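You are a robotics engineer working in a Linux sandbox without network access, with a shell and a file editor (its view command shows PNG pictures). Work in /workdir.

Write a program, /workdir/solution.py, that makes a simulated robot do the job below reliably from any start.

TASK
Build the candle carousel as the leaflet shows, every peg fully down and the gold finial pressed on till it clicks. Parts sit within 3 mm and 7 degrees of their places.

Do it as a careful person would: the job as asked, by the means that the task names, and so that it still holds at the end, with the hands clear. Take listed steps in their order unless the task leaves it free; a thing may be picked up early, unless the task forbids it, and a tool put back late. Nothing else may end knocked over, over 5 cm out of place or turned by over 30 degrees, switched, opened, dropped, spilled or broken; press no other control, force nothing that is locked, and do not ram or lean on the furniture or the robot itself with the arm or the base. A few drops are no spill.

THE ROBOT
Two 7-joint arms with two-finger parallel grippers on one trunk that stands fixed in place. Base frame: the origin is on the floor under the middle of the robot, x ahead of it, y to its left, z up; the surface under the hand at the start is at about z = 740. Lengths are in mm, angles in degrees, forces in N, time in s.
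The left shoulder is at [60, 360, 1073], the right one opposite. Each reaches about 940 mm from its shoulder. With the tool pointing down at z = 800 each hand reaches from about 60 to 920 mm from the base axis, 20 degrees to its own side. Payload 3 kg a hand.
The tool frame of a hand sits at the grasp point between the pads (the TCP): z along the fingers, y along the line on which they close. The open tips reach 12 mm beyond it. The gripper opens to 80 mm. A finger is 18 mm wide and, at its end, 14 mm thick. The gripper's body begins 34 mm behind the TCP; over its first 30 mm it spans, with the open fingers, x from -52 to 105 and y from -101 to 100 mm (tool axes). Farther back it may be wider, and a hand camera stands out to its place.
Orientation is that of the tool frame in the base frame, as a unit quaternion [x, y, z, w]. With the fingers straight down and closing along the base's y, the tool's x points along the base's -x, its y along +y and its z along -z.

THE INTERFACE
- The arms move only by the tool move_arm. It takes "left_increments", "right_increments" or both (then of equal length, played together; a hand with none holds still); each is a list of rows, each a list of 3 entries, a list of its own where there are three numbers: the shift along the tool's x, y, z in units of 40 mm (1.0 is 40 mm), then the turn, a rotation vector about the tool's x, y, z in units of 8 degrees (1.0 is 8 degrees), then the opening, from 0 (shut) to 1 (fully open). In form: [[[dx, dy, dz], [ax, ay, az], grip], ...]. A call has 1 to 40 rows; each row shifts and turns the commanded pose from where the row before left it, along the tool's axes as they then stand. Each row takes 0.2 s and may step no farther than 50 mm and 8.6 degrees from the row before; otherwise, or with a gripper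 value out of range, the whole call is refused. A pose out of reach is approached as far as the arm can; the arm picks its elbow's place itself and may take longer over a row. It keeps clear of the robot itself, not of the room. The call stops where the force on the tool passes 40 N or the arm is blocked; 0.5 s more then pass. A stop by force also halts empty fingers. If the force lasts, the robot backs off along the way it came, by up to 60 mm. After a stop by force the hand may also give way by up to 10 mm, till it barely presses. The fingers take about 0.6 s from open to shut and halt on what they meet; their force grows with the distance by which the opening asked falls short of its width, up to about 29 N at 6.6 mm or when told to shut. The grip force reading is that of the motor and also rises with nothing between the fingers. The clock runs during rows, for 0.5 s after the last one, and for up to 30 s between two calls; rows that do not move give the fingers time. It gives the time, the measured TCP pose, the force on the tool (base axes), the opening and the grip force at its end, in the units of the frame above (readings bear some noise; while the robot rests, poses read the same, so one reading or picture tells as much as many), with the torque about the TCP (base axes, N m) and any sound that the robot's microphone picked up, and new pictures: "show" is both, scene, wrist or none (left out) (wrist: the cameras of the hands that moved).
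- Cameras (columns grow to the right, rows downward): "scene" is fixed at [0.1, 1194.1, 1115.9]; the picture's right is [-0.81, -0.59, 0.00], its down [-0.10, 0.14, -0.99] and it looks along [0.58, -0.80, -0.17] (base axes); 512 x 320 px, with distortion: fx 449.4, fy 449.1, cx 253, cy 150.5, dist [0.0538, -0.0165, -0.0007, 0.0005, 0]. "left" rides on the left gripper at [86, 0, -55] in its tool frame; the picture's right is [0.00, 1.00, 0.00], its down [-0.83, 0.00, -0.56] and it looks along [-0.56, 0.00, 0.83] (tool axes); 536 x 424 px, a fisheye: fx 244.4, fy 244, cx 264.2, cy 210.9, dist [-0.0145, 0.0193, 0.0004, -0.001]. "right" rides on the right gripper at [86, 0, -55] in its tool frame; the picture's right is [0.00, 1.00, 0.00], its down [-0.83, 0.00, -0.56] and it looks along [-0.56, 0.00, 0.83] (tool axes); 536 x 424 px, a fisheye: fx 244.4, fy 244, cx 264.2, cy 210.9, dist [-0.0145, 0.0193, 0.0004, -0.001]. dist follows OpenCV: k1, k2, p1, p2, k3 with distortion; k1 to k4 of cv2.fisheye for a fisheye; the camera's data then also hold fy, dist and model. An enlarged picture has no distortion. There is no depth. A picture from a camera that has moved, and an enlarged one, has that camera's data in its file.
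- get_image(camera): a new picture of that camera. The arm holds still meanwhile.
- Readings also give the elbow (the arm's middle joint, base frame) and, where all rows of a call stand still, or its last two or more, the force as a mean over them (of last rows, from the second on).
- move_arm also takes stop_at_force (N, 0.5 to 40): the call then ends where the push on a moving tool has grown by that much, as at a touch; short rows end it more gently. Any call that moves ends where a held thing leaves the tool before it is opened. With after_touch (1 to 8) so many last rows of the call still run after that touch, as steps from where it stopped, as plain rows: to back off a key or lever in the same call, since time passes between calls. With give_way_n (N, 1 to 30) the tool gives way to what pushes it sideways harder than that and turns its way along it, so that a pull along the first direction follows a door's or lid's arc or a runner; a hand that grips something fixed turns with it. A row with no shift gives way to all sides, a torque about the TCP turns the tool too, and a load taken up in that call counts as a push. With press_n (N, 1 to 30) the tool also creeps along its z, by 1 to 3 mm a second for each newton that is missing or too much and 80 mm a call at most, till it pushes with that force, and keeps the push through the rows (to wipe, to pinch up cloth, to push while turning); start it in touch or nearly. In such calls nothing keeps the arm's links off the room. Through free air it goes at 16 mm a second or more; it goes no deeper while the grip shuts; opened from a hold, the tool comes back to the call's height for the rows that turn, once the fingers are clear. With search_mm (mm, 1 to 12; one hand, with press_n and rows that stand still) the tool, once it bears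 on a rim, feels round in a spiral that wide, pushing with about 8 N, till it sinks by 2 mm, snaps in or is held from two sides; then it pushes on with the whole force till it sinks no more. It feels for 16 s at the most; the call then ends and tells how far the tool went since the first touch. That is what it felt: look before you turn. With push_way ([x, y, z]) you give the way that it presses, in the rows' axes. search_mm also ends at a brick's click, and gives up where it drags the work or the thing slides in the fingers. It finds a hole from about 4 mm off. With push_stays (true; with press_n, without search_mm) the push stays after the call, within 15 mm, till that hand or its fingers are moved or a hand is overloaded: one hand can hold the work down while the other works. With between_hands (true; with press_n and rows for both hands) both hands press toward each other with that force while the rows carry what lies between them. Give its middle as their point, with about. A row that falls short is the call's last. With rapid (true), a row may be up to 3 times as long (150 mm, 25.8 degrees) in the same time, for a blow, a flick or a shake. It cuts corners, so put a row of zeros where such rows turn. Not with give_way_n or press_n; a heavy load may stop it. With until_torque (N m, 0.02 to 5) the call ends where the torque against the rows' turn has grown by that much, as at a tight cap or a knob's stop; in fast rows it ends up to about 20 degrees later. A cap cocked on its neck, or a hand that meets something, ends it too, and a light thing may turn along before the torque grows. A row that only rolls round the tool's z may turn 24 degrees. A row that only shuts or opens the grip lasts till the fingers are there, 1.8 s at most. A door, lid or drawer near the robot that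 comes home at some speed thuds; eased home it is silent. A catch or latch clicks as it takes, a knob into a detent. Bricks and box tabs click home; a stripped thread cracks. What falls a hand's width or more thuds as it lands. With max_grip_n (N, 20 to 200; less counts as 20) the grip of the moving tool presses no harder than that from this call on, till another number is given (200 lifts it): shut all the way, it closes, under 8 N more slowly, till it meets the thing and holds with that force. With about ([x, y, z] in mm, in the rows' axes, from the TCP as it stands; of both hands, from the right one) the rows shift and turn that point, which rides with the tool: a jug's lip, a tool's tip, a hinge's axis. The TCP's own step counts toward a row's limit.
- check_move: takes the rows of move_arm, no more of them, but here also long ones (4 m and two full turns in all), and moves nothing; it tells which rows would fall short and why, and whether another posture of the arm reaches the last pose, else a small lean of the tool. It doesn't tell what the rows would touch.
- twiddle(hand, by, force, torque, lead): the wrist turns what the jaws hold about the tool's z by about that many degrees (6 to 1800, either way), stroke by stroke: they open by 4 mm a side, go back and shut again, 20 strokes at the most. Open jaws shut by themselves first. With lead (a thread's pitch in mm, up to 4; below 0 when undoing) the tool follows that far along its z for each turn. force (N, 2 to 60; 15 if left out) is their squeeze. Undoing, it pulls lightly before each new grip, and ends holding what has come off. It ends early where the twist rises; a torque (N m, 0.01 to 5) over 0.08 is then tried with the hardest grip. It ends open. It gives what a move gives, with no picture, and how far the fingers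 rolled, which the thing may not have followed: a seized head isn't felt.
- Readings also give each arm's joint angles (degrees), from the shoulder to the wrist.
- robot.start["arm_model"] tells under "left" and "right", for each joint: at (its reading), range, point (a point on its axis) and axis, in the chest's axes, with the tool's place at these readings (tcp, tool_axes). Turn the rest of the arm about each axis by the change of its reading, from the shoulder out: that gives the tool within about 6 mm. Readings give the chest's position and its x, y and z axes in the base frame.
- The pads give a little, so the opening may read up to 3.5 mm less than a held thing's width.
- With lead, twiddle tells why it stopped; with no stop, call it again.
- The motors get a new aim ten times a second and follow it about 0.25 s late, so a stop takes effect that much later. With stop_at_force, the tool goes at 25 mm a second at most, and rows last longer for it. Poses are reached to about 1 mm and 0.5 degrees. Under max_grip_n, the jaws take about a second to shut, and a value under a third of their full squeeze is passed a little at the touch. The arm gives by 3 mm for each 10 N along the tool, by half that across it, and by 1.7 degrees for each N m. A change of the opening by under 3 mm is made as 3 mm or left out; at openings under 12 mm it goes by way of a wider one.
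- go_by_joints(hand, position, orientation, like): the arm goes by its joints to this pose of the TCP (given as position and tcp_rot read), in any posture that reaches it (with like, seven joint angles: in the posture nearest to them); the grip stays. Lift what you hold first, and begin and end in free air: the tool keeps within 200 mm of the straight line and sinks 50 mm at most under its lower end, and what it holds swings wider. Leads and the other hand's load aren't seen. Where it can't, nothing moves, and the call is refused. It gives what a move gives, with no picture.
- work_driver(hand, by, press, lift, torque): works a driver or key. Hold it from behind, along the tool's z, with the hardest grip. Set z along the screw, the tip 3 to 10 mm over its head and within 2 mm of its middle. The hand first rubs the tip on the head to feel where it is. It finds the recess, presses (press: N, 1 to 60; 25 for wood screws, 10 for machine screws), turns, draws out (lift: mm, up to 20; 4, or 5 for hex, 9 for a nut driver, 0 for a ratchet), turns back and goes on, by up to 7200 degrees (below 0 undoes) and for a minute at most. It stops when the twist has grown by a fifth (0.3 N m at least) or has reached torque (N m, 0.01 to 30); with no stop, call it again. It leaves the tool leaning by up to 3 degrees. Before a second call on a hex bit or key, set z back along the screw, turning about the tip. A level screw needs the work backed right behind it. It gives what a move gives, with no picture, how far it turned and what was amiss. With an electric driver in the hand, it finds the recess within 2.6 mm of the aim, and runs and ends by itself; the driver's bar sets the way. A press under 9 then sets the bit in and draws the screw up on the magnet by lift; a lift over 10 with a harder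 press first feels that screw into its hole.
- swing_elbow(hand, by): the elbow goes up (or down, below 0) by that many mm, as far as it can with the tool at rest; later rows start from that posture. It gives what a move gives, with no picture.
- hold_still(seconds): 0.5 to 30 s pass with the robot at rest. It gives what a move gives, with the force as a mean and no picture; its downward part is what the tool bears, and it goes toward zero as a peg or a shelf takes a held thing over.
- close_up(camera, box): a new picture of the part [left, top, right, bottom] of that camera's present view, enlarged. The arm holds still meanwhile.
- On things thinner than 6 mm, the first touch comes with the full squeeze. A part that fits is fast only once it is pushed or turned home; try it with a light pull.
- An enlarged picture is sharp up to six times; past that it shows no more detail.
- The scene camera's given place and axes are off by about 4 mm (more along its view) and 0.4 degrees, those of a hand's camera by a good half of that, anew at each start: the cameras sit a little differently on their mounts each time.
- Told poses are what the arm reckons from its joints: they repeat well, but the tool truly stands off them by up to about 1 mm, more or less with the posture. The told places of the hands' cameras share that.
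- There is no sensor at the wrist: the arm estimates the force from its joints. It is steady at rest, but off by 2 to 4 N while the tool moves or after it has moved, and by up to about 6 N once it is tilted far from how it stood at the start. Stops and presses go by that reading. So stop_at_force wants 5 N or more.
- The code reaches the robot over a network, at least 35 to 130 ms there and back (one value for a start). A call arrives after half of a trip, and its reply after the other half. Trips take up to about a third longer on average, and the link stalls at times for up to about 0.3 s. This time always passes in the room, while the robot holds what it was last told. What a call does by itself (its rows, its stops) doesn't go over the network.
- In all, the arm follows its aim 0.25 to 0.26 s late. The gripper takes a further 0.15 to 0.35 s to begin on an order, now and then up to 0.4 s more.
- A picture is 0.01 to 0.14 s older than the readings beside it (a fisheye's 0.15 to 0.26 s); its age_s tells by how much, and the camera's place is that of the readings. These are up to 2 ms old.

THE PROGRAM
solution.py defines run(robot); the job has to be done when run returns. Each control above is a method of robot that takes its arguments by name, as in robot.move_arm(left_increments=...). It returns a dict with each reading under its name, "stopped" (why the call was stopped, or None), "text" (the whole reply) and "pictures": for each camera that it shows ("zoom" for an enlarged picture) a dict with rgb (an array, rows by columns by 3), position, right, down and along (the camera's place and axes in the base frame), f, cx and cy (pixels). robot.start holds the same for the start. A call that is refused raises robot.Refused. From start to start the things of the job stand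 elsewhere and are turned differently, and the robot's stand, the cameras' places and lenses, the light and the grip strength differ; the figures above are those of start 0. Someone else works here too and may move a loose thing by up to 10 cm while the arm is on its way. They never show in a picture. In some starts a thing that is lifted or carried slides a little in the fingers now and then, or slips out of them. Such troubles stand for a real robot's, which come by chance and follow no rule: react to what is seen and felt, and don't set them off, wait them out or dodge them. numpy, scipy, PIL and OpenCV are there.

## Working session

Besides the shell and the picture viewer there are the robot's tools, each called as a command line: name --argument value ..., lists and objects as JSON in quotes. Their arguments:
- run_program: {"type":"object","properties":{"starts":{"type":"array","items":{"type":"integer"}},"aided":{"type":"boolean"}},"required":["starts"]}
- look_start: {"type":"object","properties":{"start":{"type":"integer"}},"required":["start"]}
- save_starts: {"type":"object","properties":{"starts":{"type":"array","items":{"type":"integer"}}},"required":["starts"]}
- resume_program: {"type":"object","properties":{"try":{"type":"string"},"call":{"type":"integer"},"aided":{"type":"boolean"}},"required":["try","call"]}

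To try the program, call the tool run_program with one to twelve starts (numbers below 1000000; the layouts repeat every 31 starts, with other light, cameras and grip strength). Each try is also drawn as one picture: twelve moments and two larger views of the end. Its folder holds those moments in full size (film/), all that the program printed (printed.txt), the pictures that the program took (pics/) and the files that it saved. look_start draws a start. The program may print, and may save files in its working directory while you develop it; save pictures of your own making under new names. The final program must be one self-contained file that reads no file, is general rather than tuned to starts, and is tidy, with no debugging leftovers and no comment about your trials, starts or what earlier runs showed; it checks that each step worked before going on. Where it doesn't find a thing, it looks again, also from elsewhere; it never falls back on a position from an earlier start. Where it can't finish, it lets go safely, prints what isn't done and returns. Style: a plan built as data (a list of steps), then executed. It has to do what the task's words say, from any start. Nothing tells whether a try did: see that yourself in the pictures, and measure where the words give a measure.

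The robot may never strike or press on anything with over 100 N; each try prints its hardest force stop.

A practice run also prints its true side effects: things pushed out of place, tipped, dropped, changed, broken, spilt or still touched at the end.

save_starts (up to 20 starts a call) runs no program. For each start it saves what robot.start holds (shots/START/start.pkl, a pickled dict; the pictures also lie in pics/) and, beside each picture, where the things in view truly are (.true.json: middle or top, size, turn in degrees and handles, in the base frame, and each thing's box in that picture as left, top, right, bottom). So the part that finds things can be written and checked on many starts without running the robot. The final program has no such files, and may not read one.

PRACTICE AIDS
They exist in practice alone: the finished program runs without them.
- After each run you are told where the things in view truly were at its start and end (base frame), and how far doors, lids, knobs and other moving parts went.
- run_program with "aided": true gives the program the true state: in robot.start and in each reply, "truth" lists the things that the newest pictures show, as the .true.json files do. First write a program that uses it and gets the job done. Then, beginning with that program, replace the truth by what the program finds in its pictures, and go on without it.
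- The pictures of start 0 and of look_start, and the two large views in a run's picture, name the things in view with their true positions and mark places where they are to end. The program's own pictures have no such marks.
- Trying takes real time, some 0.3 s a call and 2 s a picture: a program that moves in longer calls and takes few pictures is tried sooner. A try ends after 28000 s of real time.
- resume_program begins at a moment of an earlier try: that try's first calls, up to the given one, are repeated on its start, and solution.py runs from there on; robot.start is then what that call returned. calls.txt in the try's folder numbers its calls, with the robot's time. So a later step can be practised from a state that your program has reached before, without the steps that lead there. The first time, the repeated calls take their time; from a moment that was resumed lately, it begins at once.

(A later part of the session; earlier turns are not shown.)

```bash
cd /workdir; cat src/h_scene.py
```

```text
# ---------------------------------------------------------------- what is where

TABLE = 740.0
CORNER, CELLS = np.array([250, -900]), np.array([1000, 1800])


@dataclass(eq=False)
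class Thing:
    kind: Kind
    T: np.ndarray
    state: str = 'loose'    # or 'held', 'built' or 'lost'
    base: 'Thing' = None    # what it has been set into
    layings: int = 0        # how often it has been laid down for a new grip
    misses: int = 0         # how often it did not go in

    @property
    def middle(self):
        return carry(self.T, self.kind.shape.middle)

    @property
    def points(self):
        return carry(self.T, self.kind.points)

    @property
    def root(self):
        return self.base.root if self.base else self

    def rests_on(self, other):
        return self is other or (self.base is not None and self.base.rests_on(other))

    @property
    def racked(self):
        return self.kind is VANE and self.T[2, 2] > 0.99

    def lies_on(self, tray):
        return tray.kind in TRAYS and self.kind in PARTS and (np.abs(carry(inv(tray.T), self.middle)) < (150, 130, 99)).all()


def joined(things, T):
    """The things as one shape, in the axes of T."""
    shape = Shape()
    for thing in things:
        shape.include(thing.kind.shape, inv(T) @ thing.T)
    return shape


def cells(points):
    """The points' places in a map of the table, one cell to the millimetre."""
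    return tuple(np.moveaxis(np.clip(points[..., :2] - CORNER, 0, CELLS - 1).astype(int), -1, 0))


def disc(radius):
    return cv2.getStructuringElement(cv2.MORPH_ELLIPSE, (2 * int(radius) + 1,) * 2)


def relief(things):
    """The map of the height of whatever is uppermost."""
    heights = np.full(CELLS, TABLE, np.float32)
    for thing in things:
        points = thing.points
        np.maximum.at(heights, cells(points), points[:, 2])
    return cv2.morphologyEx(heights, cv2.MORPH_CLOSE, np.ones((7, 7), np.uint8))


def solids_of(things, near, within=120):
    close = [t for t in things if norm((t.middle - near)[:2]) < t.kind.radius + within]
    return np.concatenate([NOTHING] + [place_planes(t.T, t.kind.shape.solids) for t in close])


def surfaced(kind, T, eye, others):
    """The pose, brought toward the eye if it is sunk into the table or a tray."""
    points, floor = carry(T, kind.points), TABLE + 3 * Thing(kind, T).racked
    for tray in others:
        if tray.kind in TRAYS and kind not in FITTINGS:
            floor = floor + 8 * (np.abs(carry(inv(tray.T), points)[:, :2]) < (146, 126)).all(1)
    way = eye - points.mean(0)
    return pose(at=way / max(way[2], 0.5 * norm(way)) * max(0, (floor - 1 - points[:, 2]).max())) @ T


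def refine(kind, T, views, others, spread, slack):
    """How well the pictures bear out the best pose near T, and that pose."""
    solids = solids_of(others, carry(T, kind.shape.middle))
    T = polish(kind.shape, T, views, spread * 0.7 ** np.arange(1 + np.log(0.75 / spread) // np.log(0.7)), slack, solids)
    T = fit(kind.shape, T, views, (1.0, 0.6), np.array(slack) / 3, solids)
    shown = max(view.visible(carry(T, kind.points[::9]), solids).mean() for view in views)
    score = rate(kind.shape, T[None], views, 0.8, solids, 300)[0] * min(1, shown / 0.6) * (1 - 0.2 * (T[2, 2] < -0.4))
    return score, surfaced(kind, T, np.mean([view.eye for view in views], 0), others)


def distinct(kind, poses, count):
    """The first so many of the poses that differ from each other."""
    chosen, marks = [], kind.points[::len(kind.points) // 8] * ((1, 1, 1) if kind.fold else (0, 0, 1))
    for T in poses:
        if all(norm(carry(T, marks) - carry(other, marks), axis=1).mean() > 2 * kind.pitch for other in chosen):
            chosen.append(T)
        if len(chosen) == count:
            break
    return chosen


class Scene:
    """The table and the things that have been found on it."""

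    def __init__(self):
        self.things, self.table = [], np.ones(CELLS, np.uint8)
        self.ghosts = []    # finds that a closer look did not bear out

    def all(self, *kinds, state=None):
        return [t for t in self.things if t.kind in kinds and state in (None, t.state)]

    def but(self, *things):
        return [t for t in self.things if t not in things and t.state in ('loose', 'built')]

    def carried_by(self, thing):
        """The thing and all that goes with it when it is slid."""
        return [t for t in self.but() if t.rests_on(thing) or t.lies_on(thing)]

    def beside(self, things):
        """The other loose parts that may be in the way of a hand at the things, the nearest first."""
        tree = cKDTree(np.vstack([t.points[:, :2] for t in things]))
        gaps = {t: tree.query(t.points[:, :2])[0].min() for t in self.all(*PARTS, state='loose') if t not in things}
        return sorted((t for t in gaps if gaps[t] < 80), key=gaps.get)

    def front(self):
        return min(t.points[:, 0].min() for t in self.all(*TRAYS))

    def move(self, thing, T):
        """Gives a thing a new pose; what is built on it goes along."""
        change = T @ inv(thing.T)
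        for other in self.things:
            if other.rests_on(thing):
                other.T = change @ other.T

    def forget(self, things):
        self.things = [t for t in self.things if t not in things]

    def find_table(self, views):
        """Marks the table's top: the outline round its blue."""
        points = np.dstack([*(np.indices(CELLS // 2) * 2 + CORNER[:, None, None] + 1), np.full(CELLS // 2, TABLE)])
        blue = sum(view.look_up(view.paint, BLUE, points) * view.holds(view.project(points)) for view in views)
        blue = cv2.morphologyEx(cv2.morphologyEx(np.uint8(blue > 0.6), cv2.MORPH_OPEN, disc(4)), cv2.MORPH_CLOSE, disc(20))
        _, labels, stats, _ = cv2.connectedComponentsWithStats(blue)
        large = np.uint8((stats[labels, 4] > 0.2 * stats[1:, 4].max()) & (labels > 0))
        self.table = cv2.fillConvexPoly(self.table * 0, 2 * cv2.convexHull(cv2.findNonZero(large)), 1)

    def guesses(self, kind, views, things):
        """The resting poses of a kind that the pictures bear out best."""
        spots = np.mgrid[0:CELLS[0]:kind.pitch, 0:CELLS[1]:kind.pitch].reshape(2, -1).T + CORNER
        spots = spots[cv2.dilate(self.table, disc(8))[cells(spots)] > 0]
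        floor = relief([t for t in things if (t.kind in FITTINGS or t.base) and kind not in FITTINGS])[cells(spots)]
        spots = np.column_stack([spots, floor])[floor < TABLE + 40]
        likely = np.zeros(len(spots), bool)
        for height in np.unique(carry(kind.resting, kind.key[:3])[:, 2].round()):
            keys = spots + height * UP
            for view in views:
                paint = view.look_up(view.paint, kind.key[3], keys + prism(ring(8, 5), 0, 0)[:5, None]).max(0)
                keep = view.holds(view.project(keys)) & (paint > 0.5) & ~likely
                for thing in things:
                    keep[keep] = ~hidden(keys[keep] + 6 * UP, view.eye, place_planes(thing.T, thing.kind.shape.solids))
                likely |= keep
        spots, found = spots[likely], []
        block = np.unique(spots[:, :2] // (40 * kind.pitch), axis=0, return_inverse=True)[1]
        for i in np.unique(block):
            group = spots[block == i]
            group = group[np.argsort(norm(group - group.mean(0), axis=1))]
            for rest in kind.resting:
                poses = pose(at=group) @ rest
                score = rate(kind.shape, poses, views, 0.6 * kind.pitch, count=60) * (1 - 0.2 * (rest[2, 2] < -0.4))
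                found.append((score.max(), poses[score.argmax()]))
        return [T for _, T in sorted(found, key=lambda pair: -pair[0])]

    def is_taken(self, kind, T):
        """Whether the pose is off the table, runs into something or is that of a thing that is known already."""
        others = [t for t in self.but() if (t.kind in FITTINGS) == (kind in FITTINGS)]
        solids, points = solids_of(others, carry(T, kind.shape.middle), kind.radius), carry(T, kind.shape.skin[::7, :3])
        gap = depths(solids, points).min(0, initial=99)
        twins = [t for t in others + self.ghosts if t.kind is kind and norm(t.middle - points.mean(0)) < 40]
        return ((gap < 2).mean() > 0.3 or (gap < -3).mean() > 0.04 or self.table[cells(points)].mean() < 0.45
                or any((cKDTree(t.points[:, :2]).query(points[:, :2])[0] < 3).mean() > 0.7 for t in twins))

    def accept(self, kind, poses, views, spread, slack, least):
        """Refines the poses and keeps the best as things."""
        rated = [refine(kind, T, views, self.but(), spread, slack) for T in poses]
        for score, T in sorted(rated, key=lambda pair: -pair[0]):
            if not self.is_taken(kind, T): LOG.append((kind.name, score, T, len(self.all(kind)) < kind.count and score > least))  #DEV
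            if score > least and len(self.all(kind)) < kind.count and not self.is_taken(kind, T):
                self.things.append(Thing(kind, T))

    def correct(self, thing, poses, views, least=0.2):
        """Moves a tray or the plinth to the best fit near some poses; tells whether the pictures bear that out."""
        score, T = max((refine(thing.kind, T, views, self.but(thing), 3, FLAT) for T in poses), key=lambda pair: pair[0])
        LOG.append((thing.kind.name, score, T, 'correct'))  #DEV
        if score > least:
            likes = T @ round_about(thing.kind.fold)
            self.move(thing, likes[apart(likes, thing.T)[1].argmin()])
        return score > least

    def follow(self, thing, views):
        """Checks that a tray or the plinth is still in its place, and finds it again if it is not."""
        if not self.correct(thing, [thing.T], views, 0.3):
            others = [t for t in self.but() if not t.rests_on(thing)]
            self.correct(thing, distinct(thing.kind, self.guesses(thing.kind, views, others)[:400], 12), views, 0.3)

    def locate_base(self, base, views):
        """Corrects the pose of a base, with the help of what is built on it; gives it as it leans, or None if it is gone."""
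        group, spins = [t for t in self.but() if t.rests_on(base)], base.kind in PARTS
        whole = base.kind is HUB and len(self.all(VANE, state='built')) == VANE.count
        firm, lean = [t for t in group if whole or t.kind is not VANE], 1.5 if spins else 0.2
        for again in (spins, False):
            shape, solids = joined(firm, base.T), solids_of(self.but(*firm), base.middle)
            score, T = locate(shape, base.T, views, solids, (2, 2, 0.7, lean, lean, 3), (5, 5, 0.7, lean, lean, 8))
            if not again:
                break
            shape, solids = joined(group, base.T), solids_of(self.but(*group), base.middle)
            half = 180 if len(group) > 1 and len(views) > 1 else 180 // base.kind.fold
            turns = np.arange(-half, half, 5)
            scores = [rate(shape, P[None], views, 1.2, solids, 1500)[0] for P in T @ turn('z', turns)]
            best = turns[np.argmax(scores * (1 - np.abs(turns) / 1500))]
            LOG.append((base.kind.name, best, shift(*100 * np.array([max(scores), scores[half // 5], np.median(scores)])), 'sweep'))  #DEV
            if abs(best) <= 5:
                break
            self.move(base, base.T @ turn('z', wrap(heading(T) - heading(base.T)) + best))
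        LOG.append((base.kind.name, score, pose(at=(T - base.T)[:3, 3]) @ pose((T @ inv(base.T))[:3, :3]), 'base'))  #DEV
        if score < 0.17:
            return None
        if spins:
            self.move(base.root, pose(at=(T - base.T)[:3, 3] * (1, 1, 0)) @ base.root.T)
        self.move(base, pose(at=T[:3, 3]) @ turn('z', heading(T)))
        return T

    def review(self, thing, views):
        """Corrects a thing's pose from close pictures; tells whether it is there."""
        kind, others = thing.kind, self.but(thing)
        score, thing.T = refine(kind, thing.T, views, others, 2, FREE)
        LOG.append((kind.name, score, thing.T, 'review'))  #DEV
        if score < 0.45 or (kind is VANE and not thing.racked):
            guesses = [T for T in self.guesses(kind, views, others) if norm(carry(T, kind.shape.middle) - thing.middle) < 30]
            rated = [refine(kind, T, views, others, kind.pitch, FREE) for T in distinct(kind, guesses, 10)]
            score, thing.T = max(rated + [(score, thing.T)], key=lambda pair: pair[0])
            LOG.append((kind.name, score, thing.T, 'again'))  #DEV
        solids, poses = solids_of(others, thing.middle), [thing.T] + [thing.T @ OVER] * (kind is VANE)
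        poses = [fit(kind.shape, T, views, (1, 0.6, 0.4, 0.3), FREE, solids) for T in poses]
        T = max(poses, key=lambda T: rate(kind.shape, T[None], views, 0.5, solids, 600)[0])
        if T is not poses[0]: LOG.append((kind.name, 0, T, 'turned over'))  #DEV
        thing.T = surfaced(kind, T, views[-1].eye, others)
        return score > 0.38

    def search(self, kind, views, least=0.27):
        """Adds the things of a kind that are still missing and that the pictures show; tells if all are known."""
        if len(self.all(kind)) == kind.count:
            return True
        tray, holders, enough = HOLDERS.get(kind, (None, (), 0))
        self.accept(kind, [t.T @ holder for t in self.all(tray) for holder in holders], views, 1.5, FLAT, enough)
        missing = kind.count - len(self.all(kind))
        if missing:
            guesses = (T for T in self.guesses(kind, views, self.but())[:400] if not self.is_taken(kind, T))
            self.accept(kind, distinct(kind, guesses, 8 + 8 * missing), views, kind.pitch, kind.slack, least)
        return len(self.all(kind)) == kind.count
LOG=[]  #DEV
```

```bash
cd /workdir; cat src/i_grips.py src/j_plan.py
```

```text
# ---------------------------------------------------------------- ways to hold the parts

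# The tool's pose in the part's axes as the fingers begin to close, and once the part has come to rest in them.
GRIP = np.dtype([('tool', float, (4, 4)), ('held', float, (4, 4)), ('width', int), ('opening', int), ('cost', float),
                 ('firm', bool)])
FLIPS = round_about(2)
ANY, STEEP = np.arange(-90, 91, 15), np.arange(-45, 46, 15)


def across_axis(height, width, fold=0, cost=0.0, pitches=ANY, backs=(0, 3, 6), frame=SAME):
    """Grips across a turned part's axis; pitched ones are also drawn back from it, for a part that lies."""
    frames = turn('z', np.arange(0, 360 / fold if fold else 1, 15)) @ shift(z=height) @ frame
    return [(tool, tool, width, width + 10, cost + (back / 7) ** 2, True)
            for pitch in pitches for back in (backs if abs(pitch) >= 30 else backs[:1])
            for tool in frames @ shift(back * np.sign(pitch)) @ turn('y', pitch) @ DOWN @ shift(z=-2)]


def across_bar(frames, width, cost=0.0, rolls=(0,), backs=(0, 3, 6), pitches=STEEP, skews=(0,), firm=True):
    """Grips that close along a frame's y and come from its z; rolled or skewed ones turn the bar square as they close."""
    grips = []
    for pitch, back, roll, skew in combinations(pitches, backs, rolls, skews):
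        tails = shift(z=back) @ turn('y', pitch) @ DOWN @ shift(z=-2) @ FLIPS
        opening = width + (10 if firm else 7) + (7 if width < 3 else 0) + min(abs(roll), 20) // 4 + abs(skew) // 3
        price = cost + (back / 7) ** 2 + min(abs(roll) / 13, 1.8) ** 2 + (skew / 18) ** 2
        grips += [(tool, held, width, opening, price, firm)
                  for tool, held in zip(product(frames, turn('x', roll), turn('z', skew), tails), product(frames, tails))]
    return grips


def by_tenon():
    """Grips on the two ends of a vane's tenon, with the inner finger just clear of the bar."""
    grips = []
    for pitch in ANY:
        c, s = np.cos(np.radians(pitch)), abs(np.sin(np.radians(pitch)))
        tcp = shift(np.sign(pitch) * max(0, 12 * s - 9 * c - 2.5), 0, 1.5 + 12 * c + 9 * s)
        tools = turn('x', 180) @ turn('z', 90) @ tcp @ turn('y', pitch) @ DOWN @ FLIPS
        grips += [(tool, tool, 10, 20, 1.5, False) for tool in tools]
    return grips


def pinches(heights, width, cost=0.0, backs=(3, 6)):
    """Rough grips on a round part that lies: shallow, skewed or off the middle of the pads."""
    return across_bar(shift(z=heights) @ turn('y', 90), width, cost, backs=backs, skews=(0, -15, 15, -30, 30), firm=False)


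def families(kind):
    """The grips on a kind of part that are tried first."""
    if kind is VANE:
        blade = shift(86, 0, 4.7) @ tipped(-60, 120, axis='x') @ shift(z=9)
        sides = shift(20, 0, 5) @ tipped(90, -90, 180, axis='x')
        return (sum((across_bar(shift(x, 0, 5), 9, (x - 13) / 12, (0, -8, 8, -16, 16, -22, 22)) for x in (13, 18, 23)), [])
                + across_bar(shift([18, 23, 26], 0, 5), 9, 0.8, backs=(0, 3, 5), pitches=(-37, -22, -8, 8, 22, 37))
                + across_bar(sides, 10, 0.5, (0, -8, 8, -16, 16), (3, 6), (-30, -15, 0, 15, 30))
                + across_bar(blade, 2, 0, (0, -10, 10, -20, 20, -28, 28), (0, 3), (-30, 0, 30), firm=False) + by_tenon())
    deep = (0, 3, 6, 8.5)
    return {PLINTH: across_bar(turn('z', 60) @ shift(74, 0, 35) @ round_about(24)[:12], 21, backs=(0,)),
            RIGHT_TRAY: across_bar(shift([-30, -65, -100], -60, 20), 26, backs=(0, 3)),
            TURNTABLE: across_axis(122, 6, 3, 0.3, STEEP, (0,)) + across_axis(70, 12, 3, 0, ANY, (0,)),
            SNOWMAN: across_axis(42, 19) + across_axis(22, 23, cost=0.5),
            PILLAR: across_axis(85, 17) + across_axis(52, 17, cost=0.2),
            CANDLE: sum((across_axis(z, 13, cost=cost, backs=deep) for z, cost in ((43, 0), (50, 0.4), (30, 0.3))), []),
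            CANOPY: across_bar(shift(44, 0, 6), 25, backs=(0, 3)),
            HUB: across_axis(15, 56, 6, backs=(0,)) + across_axis(9, 56, 6, 1, STEEP, (0,), DOWN),
            FINIAL: across_axis(25, 21)}[kind]


def rough_families(kind):
    """The grips that only serve to get a part out of an awkward place."""
    if kind is VANE:
        bar = product(shift([1, 9, 17, 25, 33], 0, 5), tipped(0, 90, -90, 180, axis='x'))
        options = {'backs': (5, 8.5), 'pitches': (-40, -20, 0, 20, 40), 'firm': False}
        return (across_bar(bar, 10, 0, (0, -15, 15, -30, 30, 45), skews=(0, -20, 20), **options)
                + across_bar(shift(z=-1) @ tipped(90, -90, axis='x'), 22, 0, (0, -15, 15), **options))
    ends = across_bar(shift(z=30) @ turn('x', 90), 60, 2, backs=(3, 6), firm=False)
    return {SNOWMAN: pinches([15, 21], 23) + pinches([38, 44], 19, 0.3) + pinches([61], 12, 0.6) + pinches([0], 6, 1, (0, 2)) + ends,
            FINIAL: pinches([20, 25, 30], 21) + pinches([2], 16, 1),
            PILLAR: pinches([18, 52, 86], 17), CANDLE: pinches([10, 28, 44], 13, backs=(6, 8.5))}.get(kind, [])


@cache
def grips_of(kind, rough=False):
    """The grips on a kind of part in which only the pads touch it."""
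    grips = np.array(rough_families(kind) if rough else families(kind), GRIP)
    held, first, index = unique_holds(grips)
    clear = []
    for T, width in zip(held, grips['width'][first].tolist()):
        gaps = depths(np.concatenate([hand_shape(width).solids, CAMERA.solids]), carry(inv(T), kind.points[::3])).min(1)
        clear.append(gaps[:4].min() > -0.7 and gaps[4:].min() > 4)
    return grips[np.array(clear, bool)[index]]


def unique_holds(grips):
    """The different ways in which the grips end up, the first grip of each, and which one each grip has."""
    held, first, index = np.unique(grips['held'].round(3) + 0.0, axis=0, return_index=True, return_inverse=True)
    return held, first, index.ravel()


def are_square(grips):
    """Which of the grips leave the part as it is when the fingers close."""
    return np.isclose(grips['tool'], grips['held']).all((1, 2))


def likenesses(kind):
    """The turns after which a part looks the same."""
    return round_about(kind.fold or 24)


def levelled(kind, T):
    """The same pose; a round part's is turned about its axis so that its y is level."""
    return T if kind.fold else T @ turn('z', np.degrees(np.arctan2(T[2, 1], T[2, 0])))


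# ---------------------------------------------------------------- the leaflet

@dataclass(eq=False)
class Step:
    """One line of the leaflet: the parts of a kind go into their seats in a base."""
    kind: Kind
    base: Kind
    seats: np.ndarray    # the parts' poses in the base's axes
    depth: float         # how far a part goes in
    knob: tuple          # the point of a part on which to press it home
    gap: float = 20      # the height over the hole from which the camera sees both
    sag: float = 0       # by how many degrees its own weight tips it in its seat
    clicks: bool = False

    @cached_property
    def tip(self):
        """The point of a part that goes in first."""
        return self.kind.points[:, 2].min() * UP

    @cached_property
    def mouth(self):
        """Where that point enters, in the axes of the seat."""
        return self.tip + self.depth * UP


def in_ring(radius, count, start, z):
    return round_about(count, start) @ shift(radius, 0, z)


STEPS = [Step(TURNTABLE, PLINTH, in_ring(0, 1, 0, 8), 12, (0, 0, 140), gap=45),
         Step(SNOWMAN, TURNTABLE, in_ring(30, 3, 60, 15), 10, (0, 0, 60)),
         Step(PILLAR, PLINTH, in_ring(68, 3, 0, 8), 12, (0, 0, 104)),
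         Step(CANDLE, PLINTH, in_ring(74, 3, 60, 20), 13, (0, 0, 58)),
         Step(CANOPY, PLINTH, in_ring(0, 1, 0, 100), 48, (32, 0, 8), gap=30),
         Step(HUB, PLINTH, in_ring(0, 1, 30, 130), 18, (0, 0, 33), gap=45),
         Step(FINIAL, HUB, in_ring(0, 1, 0, 24), 9, (0, 0, 42), clicks=True),
         Step(VANE, HUB, in_ring(19, 6, 0, 24), 12, (3, 0, 10), sag=2)]


def step_of(thing):
    return next(step for step in STEPS if step.kind is thing.kind)


def seats_of(scene, step):
    """The seats of a step in the base frame, upright."""
    base = scene.all(step.base)[0]
    return pose(at=(base.T @ step.seats)[:, :3, 3]) @ turn('z', heading(base.T) + heading(step.seats))


def free_seats(scene, step):
    built = scene.all(step.kind, state='built')
    return np.array([T for T in seats_of(scene, step) if all(norm((T - t.T)[:3, 3]) > 9 for t in built)])


# ---------------------------------------------------------------- choosing a grasp

APPROACH = 22    # how far the fingers come in along their own line


class Room:
    """The space that the things leave for a hand that comes from above; a lenient room asks for less margin."""

    def __init__(self, things, lenient=False):
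        self.lenient, maps = lenient, [relief(things)]
        for growth in (1, 2, 3, 4, 5):
            maps.append(cv2.dilate(maps[-1], disc(growth)))
        self.maps = np.stack(maps)

    @staticmethod
    def levels(points, level):
        """The map for each point of a hand: the wider apart the points, the more the things are grown."""
        return np.maximum(level, 3 * (points[:, 2] < -33) + 2 * (points[:, 2] < -110))

    def rise(self, poses, points, level=5):
        """How far the poses must rise for the points to pass over everything."""
        P = carry(poses, points)
        return (self.maps[(self.levels(points, level), *cells(P))] - P[..., 2]).max()

    def crowding(self, poses, points):
        """A cost for how near the hand's points come to things; infinite where they would touch."""
        P, body = carry(poses.astype(np.float32), points.astype(np.float32)), points[:, 2] < -33
        (i, j), cost = cells(P), np.zeros(len(poses))
        for level, price in ((3, 0.3), (2, 1.0), (1, 3.0), (0, np.inf)) if self.lenient else ((3, 0.3), (2, 1.0), (1, np.inf)):
            margin = np.where(body, 1 + 3 * level, 0.8 * level - 0.1 - (level == 0))
            cost[(self.maps[self.levels(points, level + 2 * body), i, j] + margin > P[..., 2]).any(1)] = price
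        return cost

    def cost(self, arm, poses, grips, cost, around=None):
        """Adds to a cost that of each pose (one row for each grip); the hand is to come in from a way back, around."""
        tilt = angle(poses[..., :3, 2], -UP)
        cost = np.where(tilt < 91 + 5 * self.lenient, cost + 0.6 * (tilt / 45) ** 2, np.inf)
        todo = np.isfinite(cost)
        cost[todo] += self.arm_cost(arm, poses[todo])
        for width, opening in np.unique(grips[['width', 'opening']]).tolist():
            closed, opened = hand_points(width), hand_points(opening)
            checks = [(self, 0, opened[opened[:, 2] > 5]), (self, 0, closed[closed[:, 2] > -33]), (self, 0, opened)]
            for room, back, points in checks + [(around, APPROACH, opened)] * bool(around):
                todo = np.isfinite(cost) & ((grips['width'] == width) & (grips['opening'] == opening))[:, None]
                batches = np.array_split(poses[todo] @ shift(z=-back), 1 + todo.sum() // 200)
                cost[todo] += np.concatenate([room.crowding(batch, points) for batch in batches]) * 0.7
        return cost

    def arm_cost(self, arm, poses):
        """A cost for the arm's strain and for earlier failures at the poses; infinite where it would touch things."""
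        cost = np.maximum(arm.strain(poses, self.lenient), arm.strain(raised(poses, 50), self.lenient))
        for failure in arm.failures:
            cost += 3 * (norm((poses - failure)[:, :3] / (0.4, 0.4, 0.4, 25), axis=(1, 2)) < 1)
        wrist, forearm = arm.wrist(poses)
        rim = np.vstack([prism(ring(65, 12), -45, -45)[:12], prism(ring(30, 6), -75, -75)[:6]])
        for centre in (wrist[:, None], (wrist + 120 * forearm)[:, None]):
            cost[(self.maps[-1 - self.lenient][cells(centre + rim)] > (centre + rim)[..., 2] + 5 * self.lenient).any(1)] = np.inf
        return cost


@dataclass(eq=False)
class Grasp:
    thing: Thing
    arm: Arm
    grip: np.void
    tool: np.ndarray
    seat: np.ndarray    # the seat that it is meant for


def hands_clear(between, first, second):
    """Whether one hand keeps clear of another at each of some poses in that other's axes."""
    clear = np.ones(len(between), bool)
    for fingers, gap in ((True, 6), (False, 18)):
        tree = cKDTree(first[(first[:, 2] > -33) == fingers])
        for back in (0, 20, 45):
            distance = tree.query(carry(between[clear] @ shift(z=-back), second), distance_upper_bound=35)[0]
            clear[clear] = (distance > gap + 12 * (second[:, 2] < -33)).all(1)
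    return clear


def blindness(step, grip):
    """A cost for how badly the camera sees the mouth of the hole past the part and the fingers."""
    mouth, camera = step.tip - step.gap * UP, grip['held'] @ MOUNT
    solids = np.concatenate([step.kind.shape.solids, place_planes(grip['held'], hand_shape(int(grip['width'])).solids)])
    sight = camera[:3, 3] - mouth
    slope = angle(sight, UP)
    unseen = hidden(mouth[None], camera[:3, 3], solids)[0] or angle(-sight, camera[:3, 2]) > 45
    return 4 * unseen + ((slope - np.clip(slope, 30, 75)) / 15) ** 2


TURNINGS = product(spin(np.array([(x, y, 0) for x in range(-90, 91, 15) for y in range(-45, 46, 15)])), round_about(24), DOWN)
SLIDES = [(0, -30), (-30, 0), (-25, -25), (0, -60), (-60, 0), (-45, -45), (-60, 30), (0, -90), (-90, 0), (-85, -40), (-115, 0)]
HANDING, DETOUR, NEVER = 6, 9, 30    # the costs of handing a vane over, of any other change of grip, and of no way


class Planner:
    """Weighs the ways to take the parts of a step and to set them in."""

    def __init__(self, scene, arms, step):
        self.scene, self.arms, self.step, self.room = scene, arms, step, Room(scene.but())
        self.grips, self.seats, self.turns = grips_of(step.kind), free_seats(scene, step), likenesses(step.kind)

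    def least(self, room, arm, poses, grips, name, cost, around=None):
        """For each grip and pose of the part, the least cost of the hand there, and the part's likeness for it."""
        tools = product(poses, self.turns)[None] @ grips[name][:, None]
        cost = room.cost(arm, tools, grips, cost[:, None], around).reshape(len(grips), len(poses), -1)
        return cost.min(2), poses @ self.turns[cost.argmin(2)]

    def settings(self, room, arm, grips):
        """For each grip and free seat, the least cost of setting the part in, and the part's pose then."""
        own = np.array([blindness(self.step, grip) if grip['firm'] else np.inf for grip in grips])
        cost, poses = self.least(room, arm, self.seats, grips, 'held', own)
        return np.where(cost < 11 + 6 * room.lenient, cost, np.inf), poses

    @cached_property
    def direct(self):
        """For each arm, grip and free seat, the cost of setting the part in at once."""
        _, first, index = unique_holds(self.grips)
        return np.array([self.settings(self.room, arm, self.grips[first])[0][index] for arm in self.arms])

    @cached_property
    def onward(self):
        """The same, if the grip may be changed on the way."""
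        best = np.minimum(self.direct.min(1, keepdims=True), 10)
        handed = np.where(self.grips['firm'], np.inf, HANDING)[:, None] + best[::-1]
        return np.minimum(np.minimum(self.direct, handed), DETOUR + best.min(0))

    def takings(self, thing, others, grips, last=None):
        """For each arm and grip, the least cost of taking the thing, and the tool's pose then."""
        room, around, T = Room(others), Room(others + [thing]), levelled(thing.kind, thing.T)[None]
        own = np.where(thing.racked & ~(are_square(grips) & grips['firm']), np.inf, grips['cost'])
        cost, poses = zip(*[self.least(room, arm, T, grips, 'tool', own, around) for arm in self.arms])
        cost, tools = np.array(cost)[..., 0], np.array(poses)[:, :, 0] @ grips['tool']
        if last:
            cost += np.minimum(apart(last.tool, tools)[1] / 40, 1.5)
            cost[int(last.arm is self.arms[0])] += 1.5
        return cost, tools

    def priorities(self, things, costs):
        """What it costs to go on with each thing and seat, with a view to the things and seats that are then left."""
        built = carry(self.seats, self.step.kind.points[::40])[..., :2]
        hindrance = np.array([1 - cKDTree(t.points[:, :2]).query(built)[0].min(1) / 120 for t in things]).clip(0)
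        total = costs ** 2 + 3 * costs + 30 * (hindrance.sum(0) - hindrance - hindrance.sum(1, keepdims=True) / 2)
        for t, s in np.ndindex(costs.shape):
            rest = np.delete(np.delete(costs, t, 0), s, 1) ** 2
            total[t, s] += rest[linear_sum_assignment(rest)].sum()
        return total

    def choose(self, things, last=None, aside=False):
        """The best grasp to go on with, or to lay a thing aside with; it keeps near the last one, if given."""
        endwise = aside * (self.step.kind.fold == 0) * (angle(self.grips['held'][:, None, :3, 2], -UP) < 40)
        for grips, onward in ((self.grips, self.onward + DETOUR * endwise),
                              (grips_of(self.step.kind, True), self.onward.max((0, 1)))):
            if not len(grips):
                break
            taking, tools = map(np.array, zip(*[self.takings(t, self.scene.but(t), grips, last) for t in things]))
            total = taking[..., None] + onward + (2 * (apart(self.seats, last.seat)[0] > 9) if last else 0)
            best = total.min((1, 2))
            order = self.priorities(things, np.minimum(best, NEVER + self.onward.min((0, 1))))
            order[[last is not None and t is last.thing for t in things]] -= 40
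            if np.isfinite(best).any():
                t, s = np.unravel_index(np.where(np.isfinite(best), order, np.inf).argmin(), best.shape)
                a, g = np.unravel_index(total[t, ..., s].argmin(), taking[t].shape)
                return Grasp(things[t], self.arms[a], grips[g], tools[t, a, g], self.seats[s])
        return None

    def tray_move(self, tray, things):
        """A short slide of a tray, clear of everything else, after which things on it can be taken; or None."""
        load = self.scene.carried_by(tray)
        rest, things = self.scene.but(*load), [t for t in things if t in load]
        rim, heights = tray.points[(np.abs(tray.kind.points[:, :2]) > (149, 129)).any(1)][::7], Room(rest).maps[3]
        ways = [(10.0 * len(things), None)]
        for move in shift(*np.transpose(SLIDES)):
            touches = [(heights[cells(rim + share * move[:3, 3])] > TABLE).sum() for share in np.linspace(0, 1, 8)]
            if max(touches) == touches[0] and norm(move[:3, 3]) / 25 + 2 * len(things) < min(way[0] for way in ways):
                moved = {t: replace(t, T=move @ t.T) for t in load}
                costs = [self.takings(moved[t], rest + [moved[o] for o in load if o is not t], self.grips)[0] for t in things]
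                ways.append((sum(min(cost.min() + 1, 10) for cost in costs) + norm(move[:3, 3]) / 25, move))
        return min(ways, key=lambda way: way[0])[1]

    def seat_for(self, arm, wanted):
        """The pose in which to set in the part that is held, in the wanted seat if that can be done."""
        (cost,), (poses,) = self.settings(Room(self.scene.but(), True), arm, arm.hold[None])
        return poses[np.argmin(cost + 4 * (apart(poses, wanted)[0] > 9))] if np.isfinite(cost.min()) else None

    def handover(self, giver):
        """The giver's pose and the other hand's grip for passing a part on, if that brings it nearer to its seat."""
        a = int(giver is self.arms[0])
        square = are_square(self.grips) & self.grips['firm']
        onward = (self.direct if giver.hold['firm'] else self.onward)[a].min(1)
        cost = np.where(square, onward + self.grips['cost'], np.inf)
        own = np.vstack([hand_points(int(giver.hold[name])) for name in ('width', 'opening')])
        plinth = self.scene.all(PLINTH)[0].T[:3, 3]
        meetings = shift(plinth[0], plinth[1] - np.copysign(170, plinth[1] - giver.load.T[1, 3]), 1030) @ TURNINGS
        best = np.inf, None
        for g in np.argsort(cost)[:np.isfinite(cost).sum()]:
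            if cost[g] + 1 > best[0]:
                break
            taken = self.grips[[g] * len(self.turns)]
            taken['tool'] = taken['held'] = self.turns @ taken['tool']
            between = inv(giver.hold['held']) @ taken['tool']
            for k in np.flatnonzero(hands_clear(between, own, hand_points(int(self.grips[g]['opening'])))):
                tools = meetings @ between[k]
                facing = unit(tools[:, :3, 2] - meetings[:, :3, 2])[:, 1] * giver.sign
                total = cost[g] + 4 * (1 - facing) + np.where((facing > 0.6) & (tools[:, 2, 2] < 0.1), 0, np.inf)
                for arm, poses in ((giver, meetings), (self.arms[a], tools)):
                    total += np.maximum(arm.strain(poses), arm.strain(poses @ shift(z=-100))) + (1 + poses[:, 2, 2]) ** 2
                if total.min() < best[0]:
                    best = total.min(), (meetings[total.argmin()], taken[k])
        return best[1]

    def spots(self, arm, count=3):
        """Flat places within easy reach, well away from anything tall."""
        heights, radius = self.room.maps[1], self.step.kind.radius
        level = (cv2.morphologyEx(heights, cv2.MORPH_GRADIENT, np.ones((3, 3))) < 1) & (heights < TABLE + 10)
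        level &= cv2.distanceTransform(np.uint8(relief(self.scene.all(*TRAYS, PLINTH)) == TABLE), cv2.DIST_L2, 5) < 110
        level[:int(self.scene.front()) - CORNER[0]] = False
        flat = cv2.distanceTransform(np.uint8(level) & cv2.erode(self.scene.table, disc(30)), cv2.DIST_L2, 5)
        tall = (heights > TABLE + 35) | (relief(self.scene.all(PLINTH)) > TABLE)
        free = cv2.distanceTransform(np.uint8(~tall), cv2.DIST_L2, 5)
        places = np.mgrid[0:CELLS[0]:10, 0:CELLS[1]:10].reshape(2, -1).T + CORNER
        at = cells(places)
        merit = (np.minimum(flat[at], radius + 30) + 0.3 * np.minimum(free[at], 150)
                 - 0.2 * np.maximum(norm(places - arm.shoulder[:2], axis=1) - 600, 0) - 1000 * (flat[at] < 0.8 * radius))
        spots = []
        while len(spots) < count and merit.max() > -500:
            spots.append([*places[merit.argmax()], heights[at][merit.argmax()]])
            merit[norm(places - spots[-1][:2], axis=1) < 90] = -1000
        return np.reshape(spots, (-1, 3))

    def laying(self, arm, final=False, anyhow=False):
        """The pose in which to lay down the part that is held; if final, the next grip must be fit for setting it in."""
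        kind = self.step.kind
        rests = kind.rests[-1:] if kind.fold == 0 else kind.rests
        if anyhow:
            rests = (DOWN @ inv(pose(arm.hold['held'][:3, :3])))[None]
        middles, lows = carry(rests, kind.shape.middle), carry(rests, kind.points)[..., 2].min(1)
        poses = product(pose(at=self.spots(arm)), round_about(8), shift(-middles[:, 0], -middles[:, 1], -lows) @ rests)
        drops = np.array([1, 5, 10])
        (now,), (turned,) = self.least(self.room, arm, product(shift(z=drops), poses), arm.hold[None], 'held', np.zeros(1))
        now = now.reshape(len(drops), -1) + drops[:, None] / 4
        can = np.flatnonzero(np.isfinite(now.min(0)))
        if not len(can):
            return None
        later = np.full(len(can), float(NEVER))
        for hand, onward in zip(self.arms, (self.direct if final else self.onward).min(2)):
            useful = onward < DETOUR + self.direct.min()
            if useful.any():
                cost = self.grips['cost'][useful] + onward[useful]
                later = np.minimum(later, self.least(self.room, hand, poses[can], self.grips[useful], 'tool', cost)[0].min(0))
        k = np.argmin(later + now.min(0)[can])
        if final and later[k] > DETOUR + self.direct.min():
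            return None
        return turned.reshape(len(drops), -1, 4, 4)[now[:, can[k]].argmin(), can[k]]
```

```bash
cd /workdir; cat src/k_work.py
```

```text
# ---------------------------------------------------------------- getting about and finding things

HIGH = 1090    # a height at which a hand and its load clear everything


class Surveyor:
    """The two arms as they move over the table and look at it."""

    def __init__(self, robot):
        self.scene, self.arms = Scene(), [Arm(robot, 'left'), Arm(robot, 'right')]
        self.troubles = 0    # how often something has gone wrong; each time it looks from somewhere else

    def other(self, arm):
        return self.arms[arm is self.arms[0]]

    def holder(self):
        return next((arm for arm in self.arms if arm.load), None)

    def route(self, arm, start, end):
        """Stops that lead up from a pose, across over everything, and down to another; a part is carried low."""
        line, room, points = np.concatenate([[start], arm.line(start, end, 20)]), Room(self.scene.but()), arm.points()
        levels = line[:, 2, 3] + [room.rise(T, points) + 20 for T in line]
        levels[[0, -1]] = np.maximum(levels, line[:, 2, 3])[[0, -1]]
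        if arm.load:
            levels = maximum_filter1d(levels, 5)
            line[:, 2, 3] = np.minimum(np.maximum.accumulate(levels), np.maximum.accumulate(levels[::-1])[::-1])
        else:
            line = line[[0, -1]]
            line[:, 2, 3] = levels.max()
        line = arm.drawn_in(line)
        return line[0], *line, line[-1], end, end, end, end

    def unwind(self, arm, T):
        """Goes up and then by the joints, in a plain posture, to high over a pose."""
        arm.go(arm.drawn_in(raised(arm.aim, max(0, HIGH - arm.aim[2, 3]))))
        over = arm.drawn_in(raised(T, max(0, HIGH - T[2, 3])))
        if not arm.swing_to(over):
            arm.go(arm.home)
            arm.swing_to(arm.home) or arm.lift_elbow() and arm.swing_to(arm.home)
            arm.swing_to(over)

    def fly(self, arm, T):
        """Takes the hand to a pose, over everything."""
        if arm.wound_up() or not arm.reaches(*self.route(arm, arm.aim, T)):
            self.unwind(arm, T)
            if not arm.reaches(*self.route(arm, arm.aim, T)):
                raise Trouble(f'the {arm.side} hand cannot reach its place')
        if not arm.go(*self.route(arm, arm.aim, T)):
            raise Trouble(f'the {arm.side} hand did not get to its place')

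    def park(self, arm):
        if apart(arm.aim, arm.home)[0] > 20:
            self.fly(arm, arm.home)

    def travel(self, arm, T):
        """Takes the hand to a pose, by the short way if it is near and there is room."""
        distance, turning = apart(arm.aim, T)
        if distance < 60 and turning < 10 and Room(self.scene.but()).rise(arm.line(arm.aim, T, 10), arm.points(), 2) < 0:
            if arm.go(T, T, T, T, pace=30):
                return
        self.park(self.other(arm))
        self.fly(arm, T)

    def look(self, arm, T, region):
        """Two close pictures of a region: from beside a pose, then from the pose or as near above it as there is room."""
        room = Room(self.scene.but())
        asides = pose(at=np.outer((1, -1), 38 * unit(across(T[:3, 1], UP)))) @ T
        rises = np.array([max(0, room.rise(arm.line(P, T, 10), arm.points(), 3) + 4, room.rise(P, arm.points(), 3) + 4)
                          for P in asides])
        side = np.argmin(rises / 20 + np.minimum(arm.strain(asides), 9))
        self.travel(arm, arm.drawn_in(raised(asides[side], rises[side])))
        views = [arm.zoom(region)]
        T = raised(T, max(0, room.rise(T, arm.points(), 3) + 4))
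        over = raised(T, arm.aim[2, 3] - T[2, 3])
        if not arm.go(*[over] * int(rises[side] > 0), T, T, T, T, pace=30):
            raise Trouble(f'the {arm.side} hand did not get to its place')
        return views + [arm.zoom(region)]

    def sheets(self, centre, half, attempt=0, count=2):
        """Sharp pictures of the square of table round a point; each attempt takes them from other places."""
        arm, views = self.holder() or self.arms[int(centre[1] < 0)], []
        centre = np.array([*centre[:2], TABLE + 8])
        for side in (1, -1)[:count]:
            aside = carry(turn('z', 50 * attempt), (0, 100 * side * arm.sign, 0))
            self.travel(arm, arm.station(centre + aside, 390))
            views.append(arm.sheet(centre, half))
        return views

    def overview(self, attempt):
        """Finds the table, the trays, the plinth and the leaflet from high above."""
        views = []
        for arm in self.arms:
            station = arm.station(np.array([700 - 50 * attempt, (250 + 40 * attempt) * arm.sign, TABLE]), 460)
            arm.go(raised(arm.aim, max(0, HIGH - arm.aim[2, 3])), station)
            if arm.mount is MOUNT:
                arm.calibrate()
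            views.append(mosaic(arm.view(), [], np.array([700, 270 * arm.sign, TABLE + 8]), 540, 1.5))
        self.scene.find_table(views)
        return all([self.scene.search(kind, views, 0.15) for kind in FITTINGS])

    def survey(self):
        """Finds everything on the table."""
        scene = self.scene
        any(self.overview(attempt) and all(arm.mount is not MOUNT for arm in self.arms) for attempt in range(3))
        boards = sorted(scene.all(*TRAYS), key=lambda t: t.T[1, 3])
        if len(boards) < 2 or not scene.all(PLINTH):
            raise Trouble('the trays and the plinth were not found')
        scene.table[:max(0, int(scene.front()) - 80 - CORNER[0])] = 0
        sheets = []
        for tray, board in zip((RIGHT_TRAY, LEFT_TRAY), boards):
            sheets.append(self.sheets(board.T[:3, 3], 250))
            board.kind = tray
            scene.correct(board, product(board.T, FLIPS), sheets[-1])
            for kind in PARTS:
                if (kind in (TURNTABLE, PILLAR, CANOPY, SNOWMAN)) == (tray is LEFT_TRAY):
                    scene.search(kind, sheets[-1])
        (plinth,) = scene.all(PLINTH)
        sheets.append(self.sheets(plinth.T[:3, 3], 150, count=1))
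        scene.correct(plinth, product(plinth.T, round_about(12)[:4]), sheets[-1])
        for kind in PARTS:
            if not any(scene.search(kind, views) for views in sheets):
                self.look_for(kind)

    def scan(self, centre, attempt):
        """Looks over the table round a point, for things that have gone from there and for things that are missing."""
        scene, views = self.scene, self.sheets(centre, 250, attempt)
        for thing in scene.all(*TRAYS, PLINTH):
            if norm((thing.middle - centre)[:2]) < 200:
                scene.follow(thing, views)
        near = [t for t in scene.all(*PARTS, state='loose') if np.abs(t.middle - centre)[:2].max() < 220]
        scene.forget([t for t in near if refine(t.kind, t.T, views, scene.but(t), 1.5, FREE)[0] < 0.3])
        for kind in PARTS:
            scene.search(kind, views)

    def look_for(self, kind):
        """Looks for the missing things of a kind: where they were lost, then all over the table; tells if all are known."""
        scene, lost = self.scene, self.scene.all(kind, state='lost')
        scene.forget(lost)
        trays = [t.middle for t in sorted(scene.all(*TRAYS), key=lambda t: t.T[1, 3])]
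        places = [t.middle for t in lost] + trays[::-1 if kind in (TURNTABLE, PILLAR, CANOPY, SNOWMAN) else 1]
        plinth = scene.all(PLINTH)[0].middle
        places += [plinth * (0, 1, 1) + (trays[0][0] - 40, y, 0) for y in (0, 520, -520)]
        for attempt, centre in enumerate(places[:1] * len(lost) + places):
            if len(scene.all(kind)) < kind.count:
                self.scan(centre, attempt + self.troubles + 1)
        if len(scene.all(kind)) < kind.count:
            scene.ghosts.clear()
        return len(scene.all(kind)) == kind.count
```

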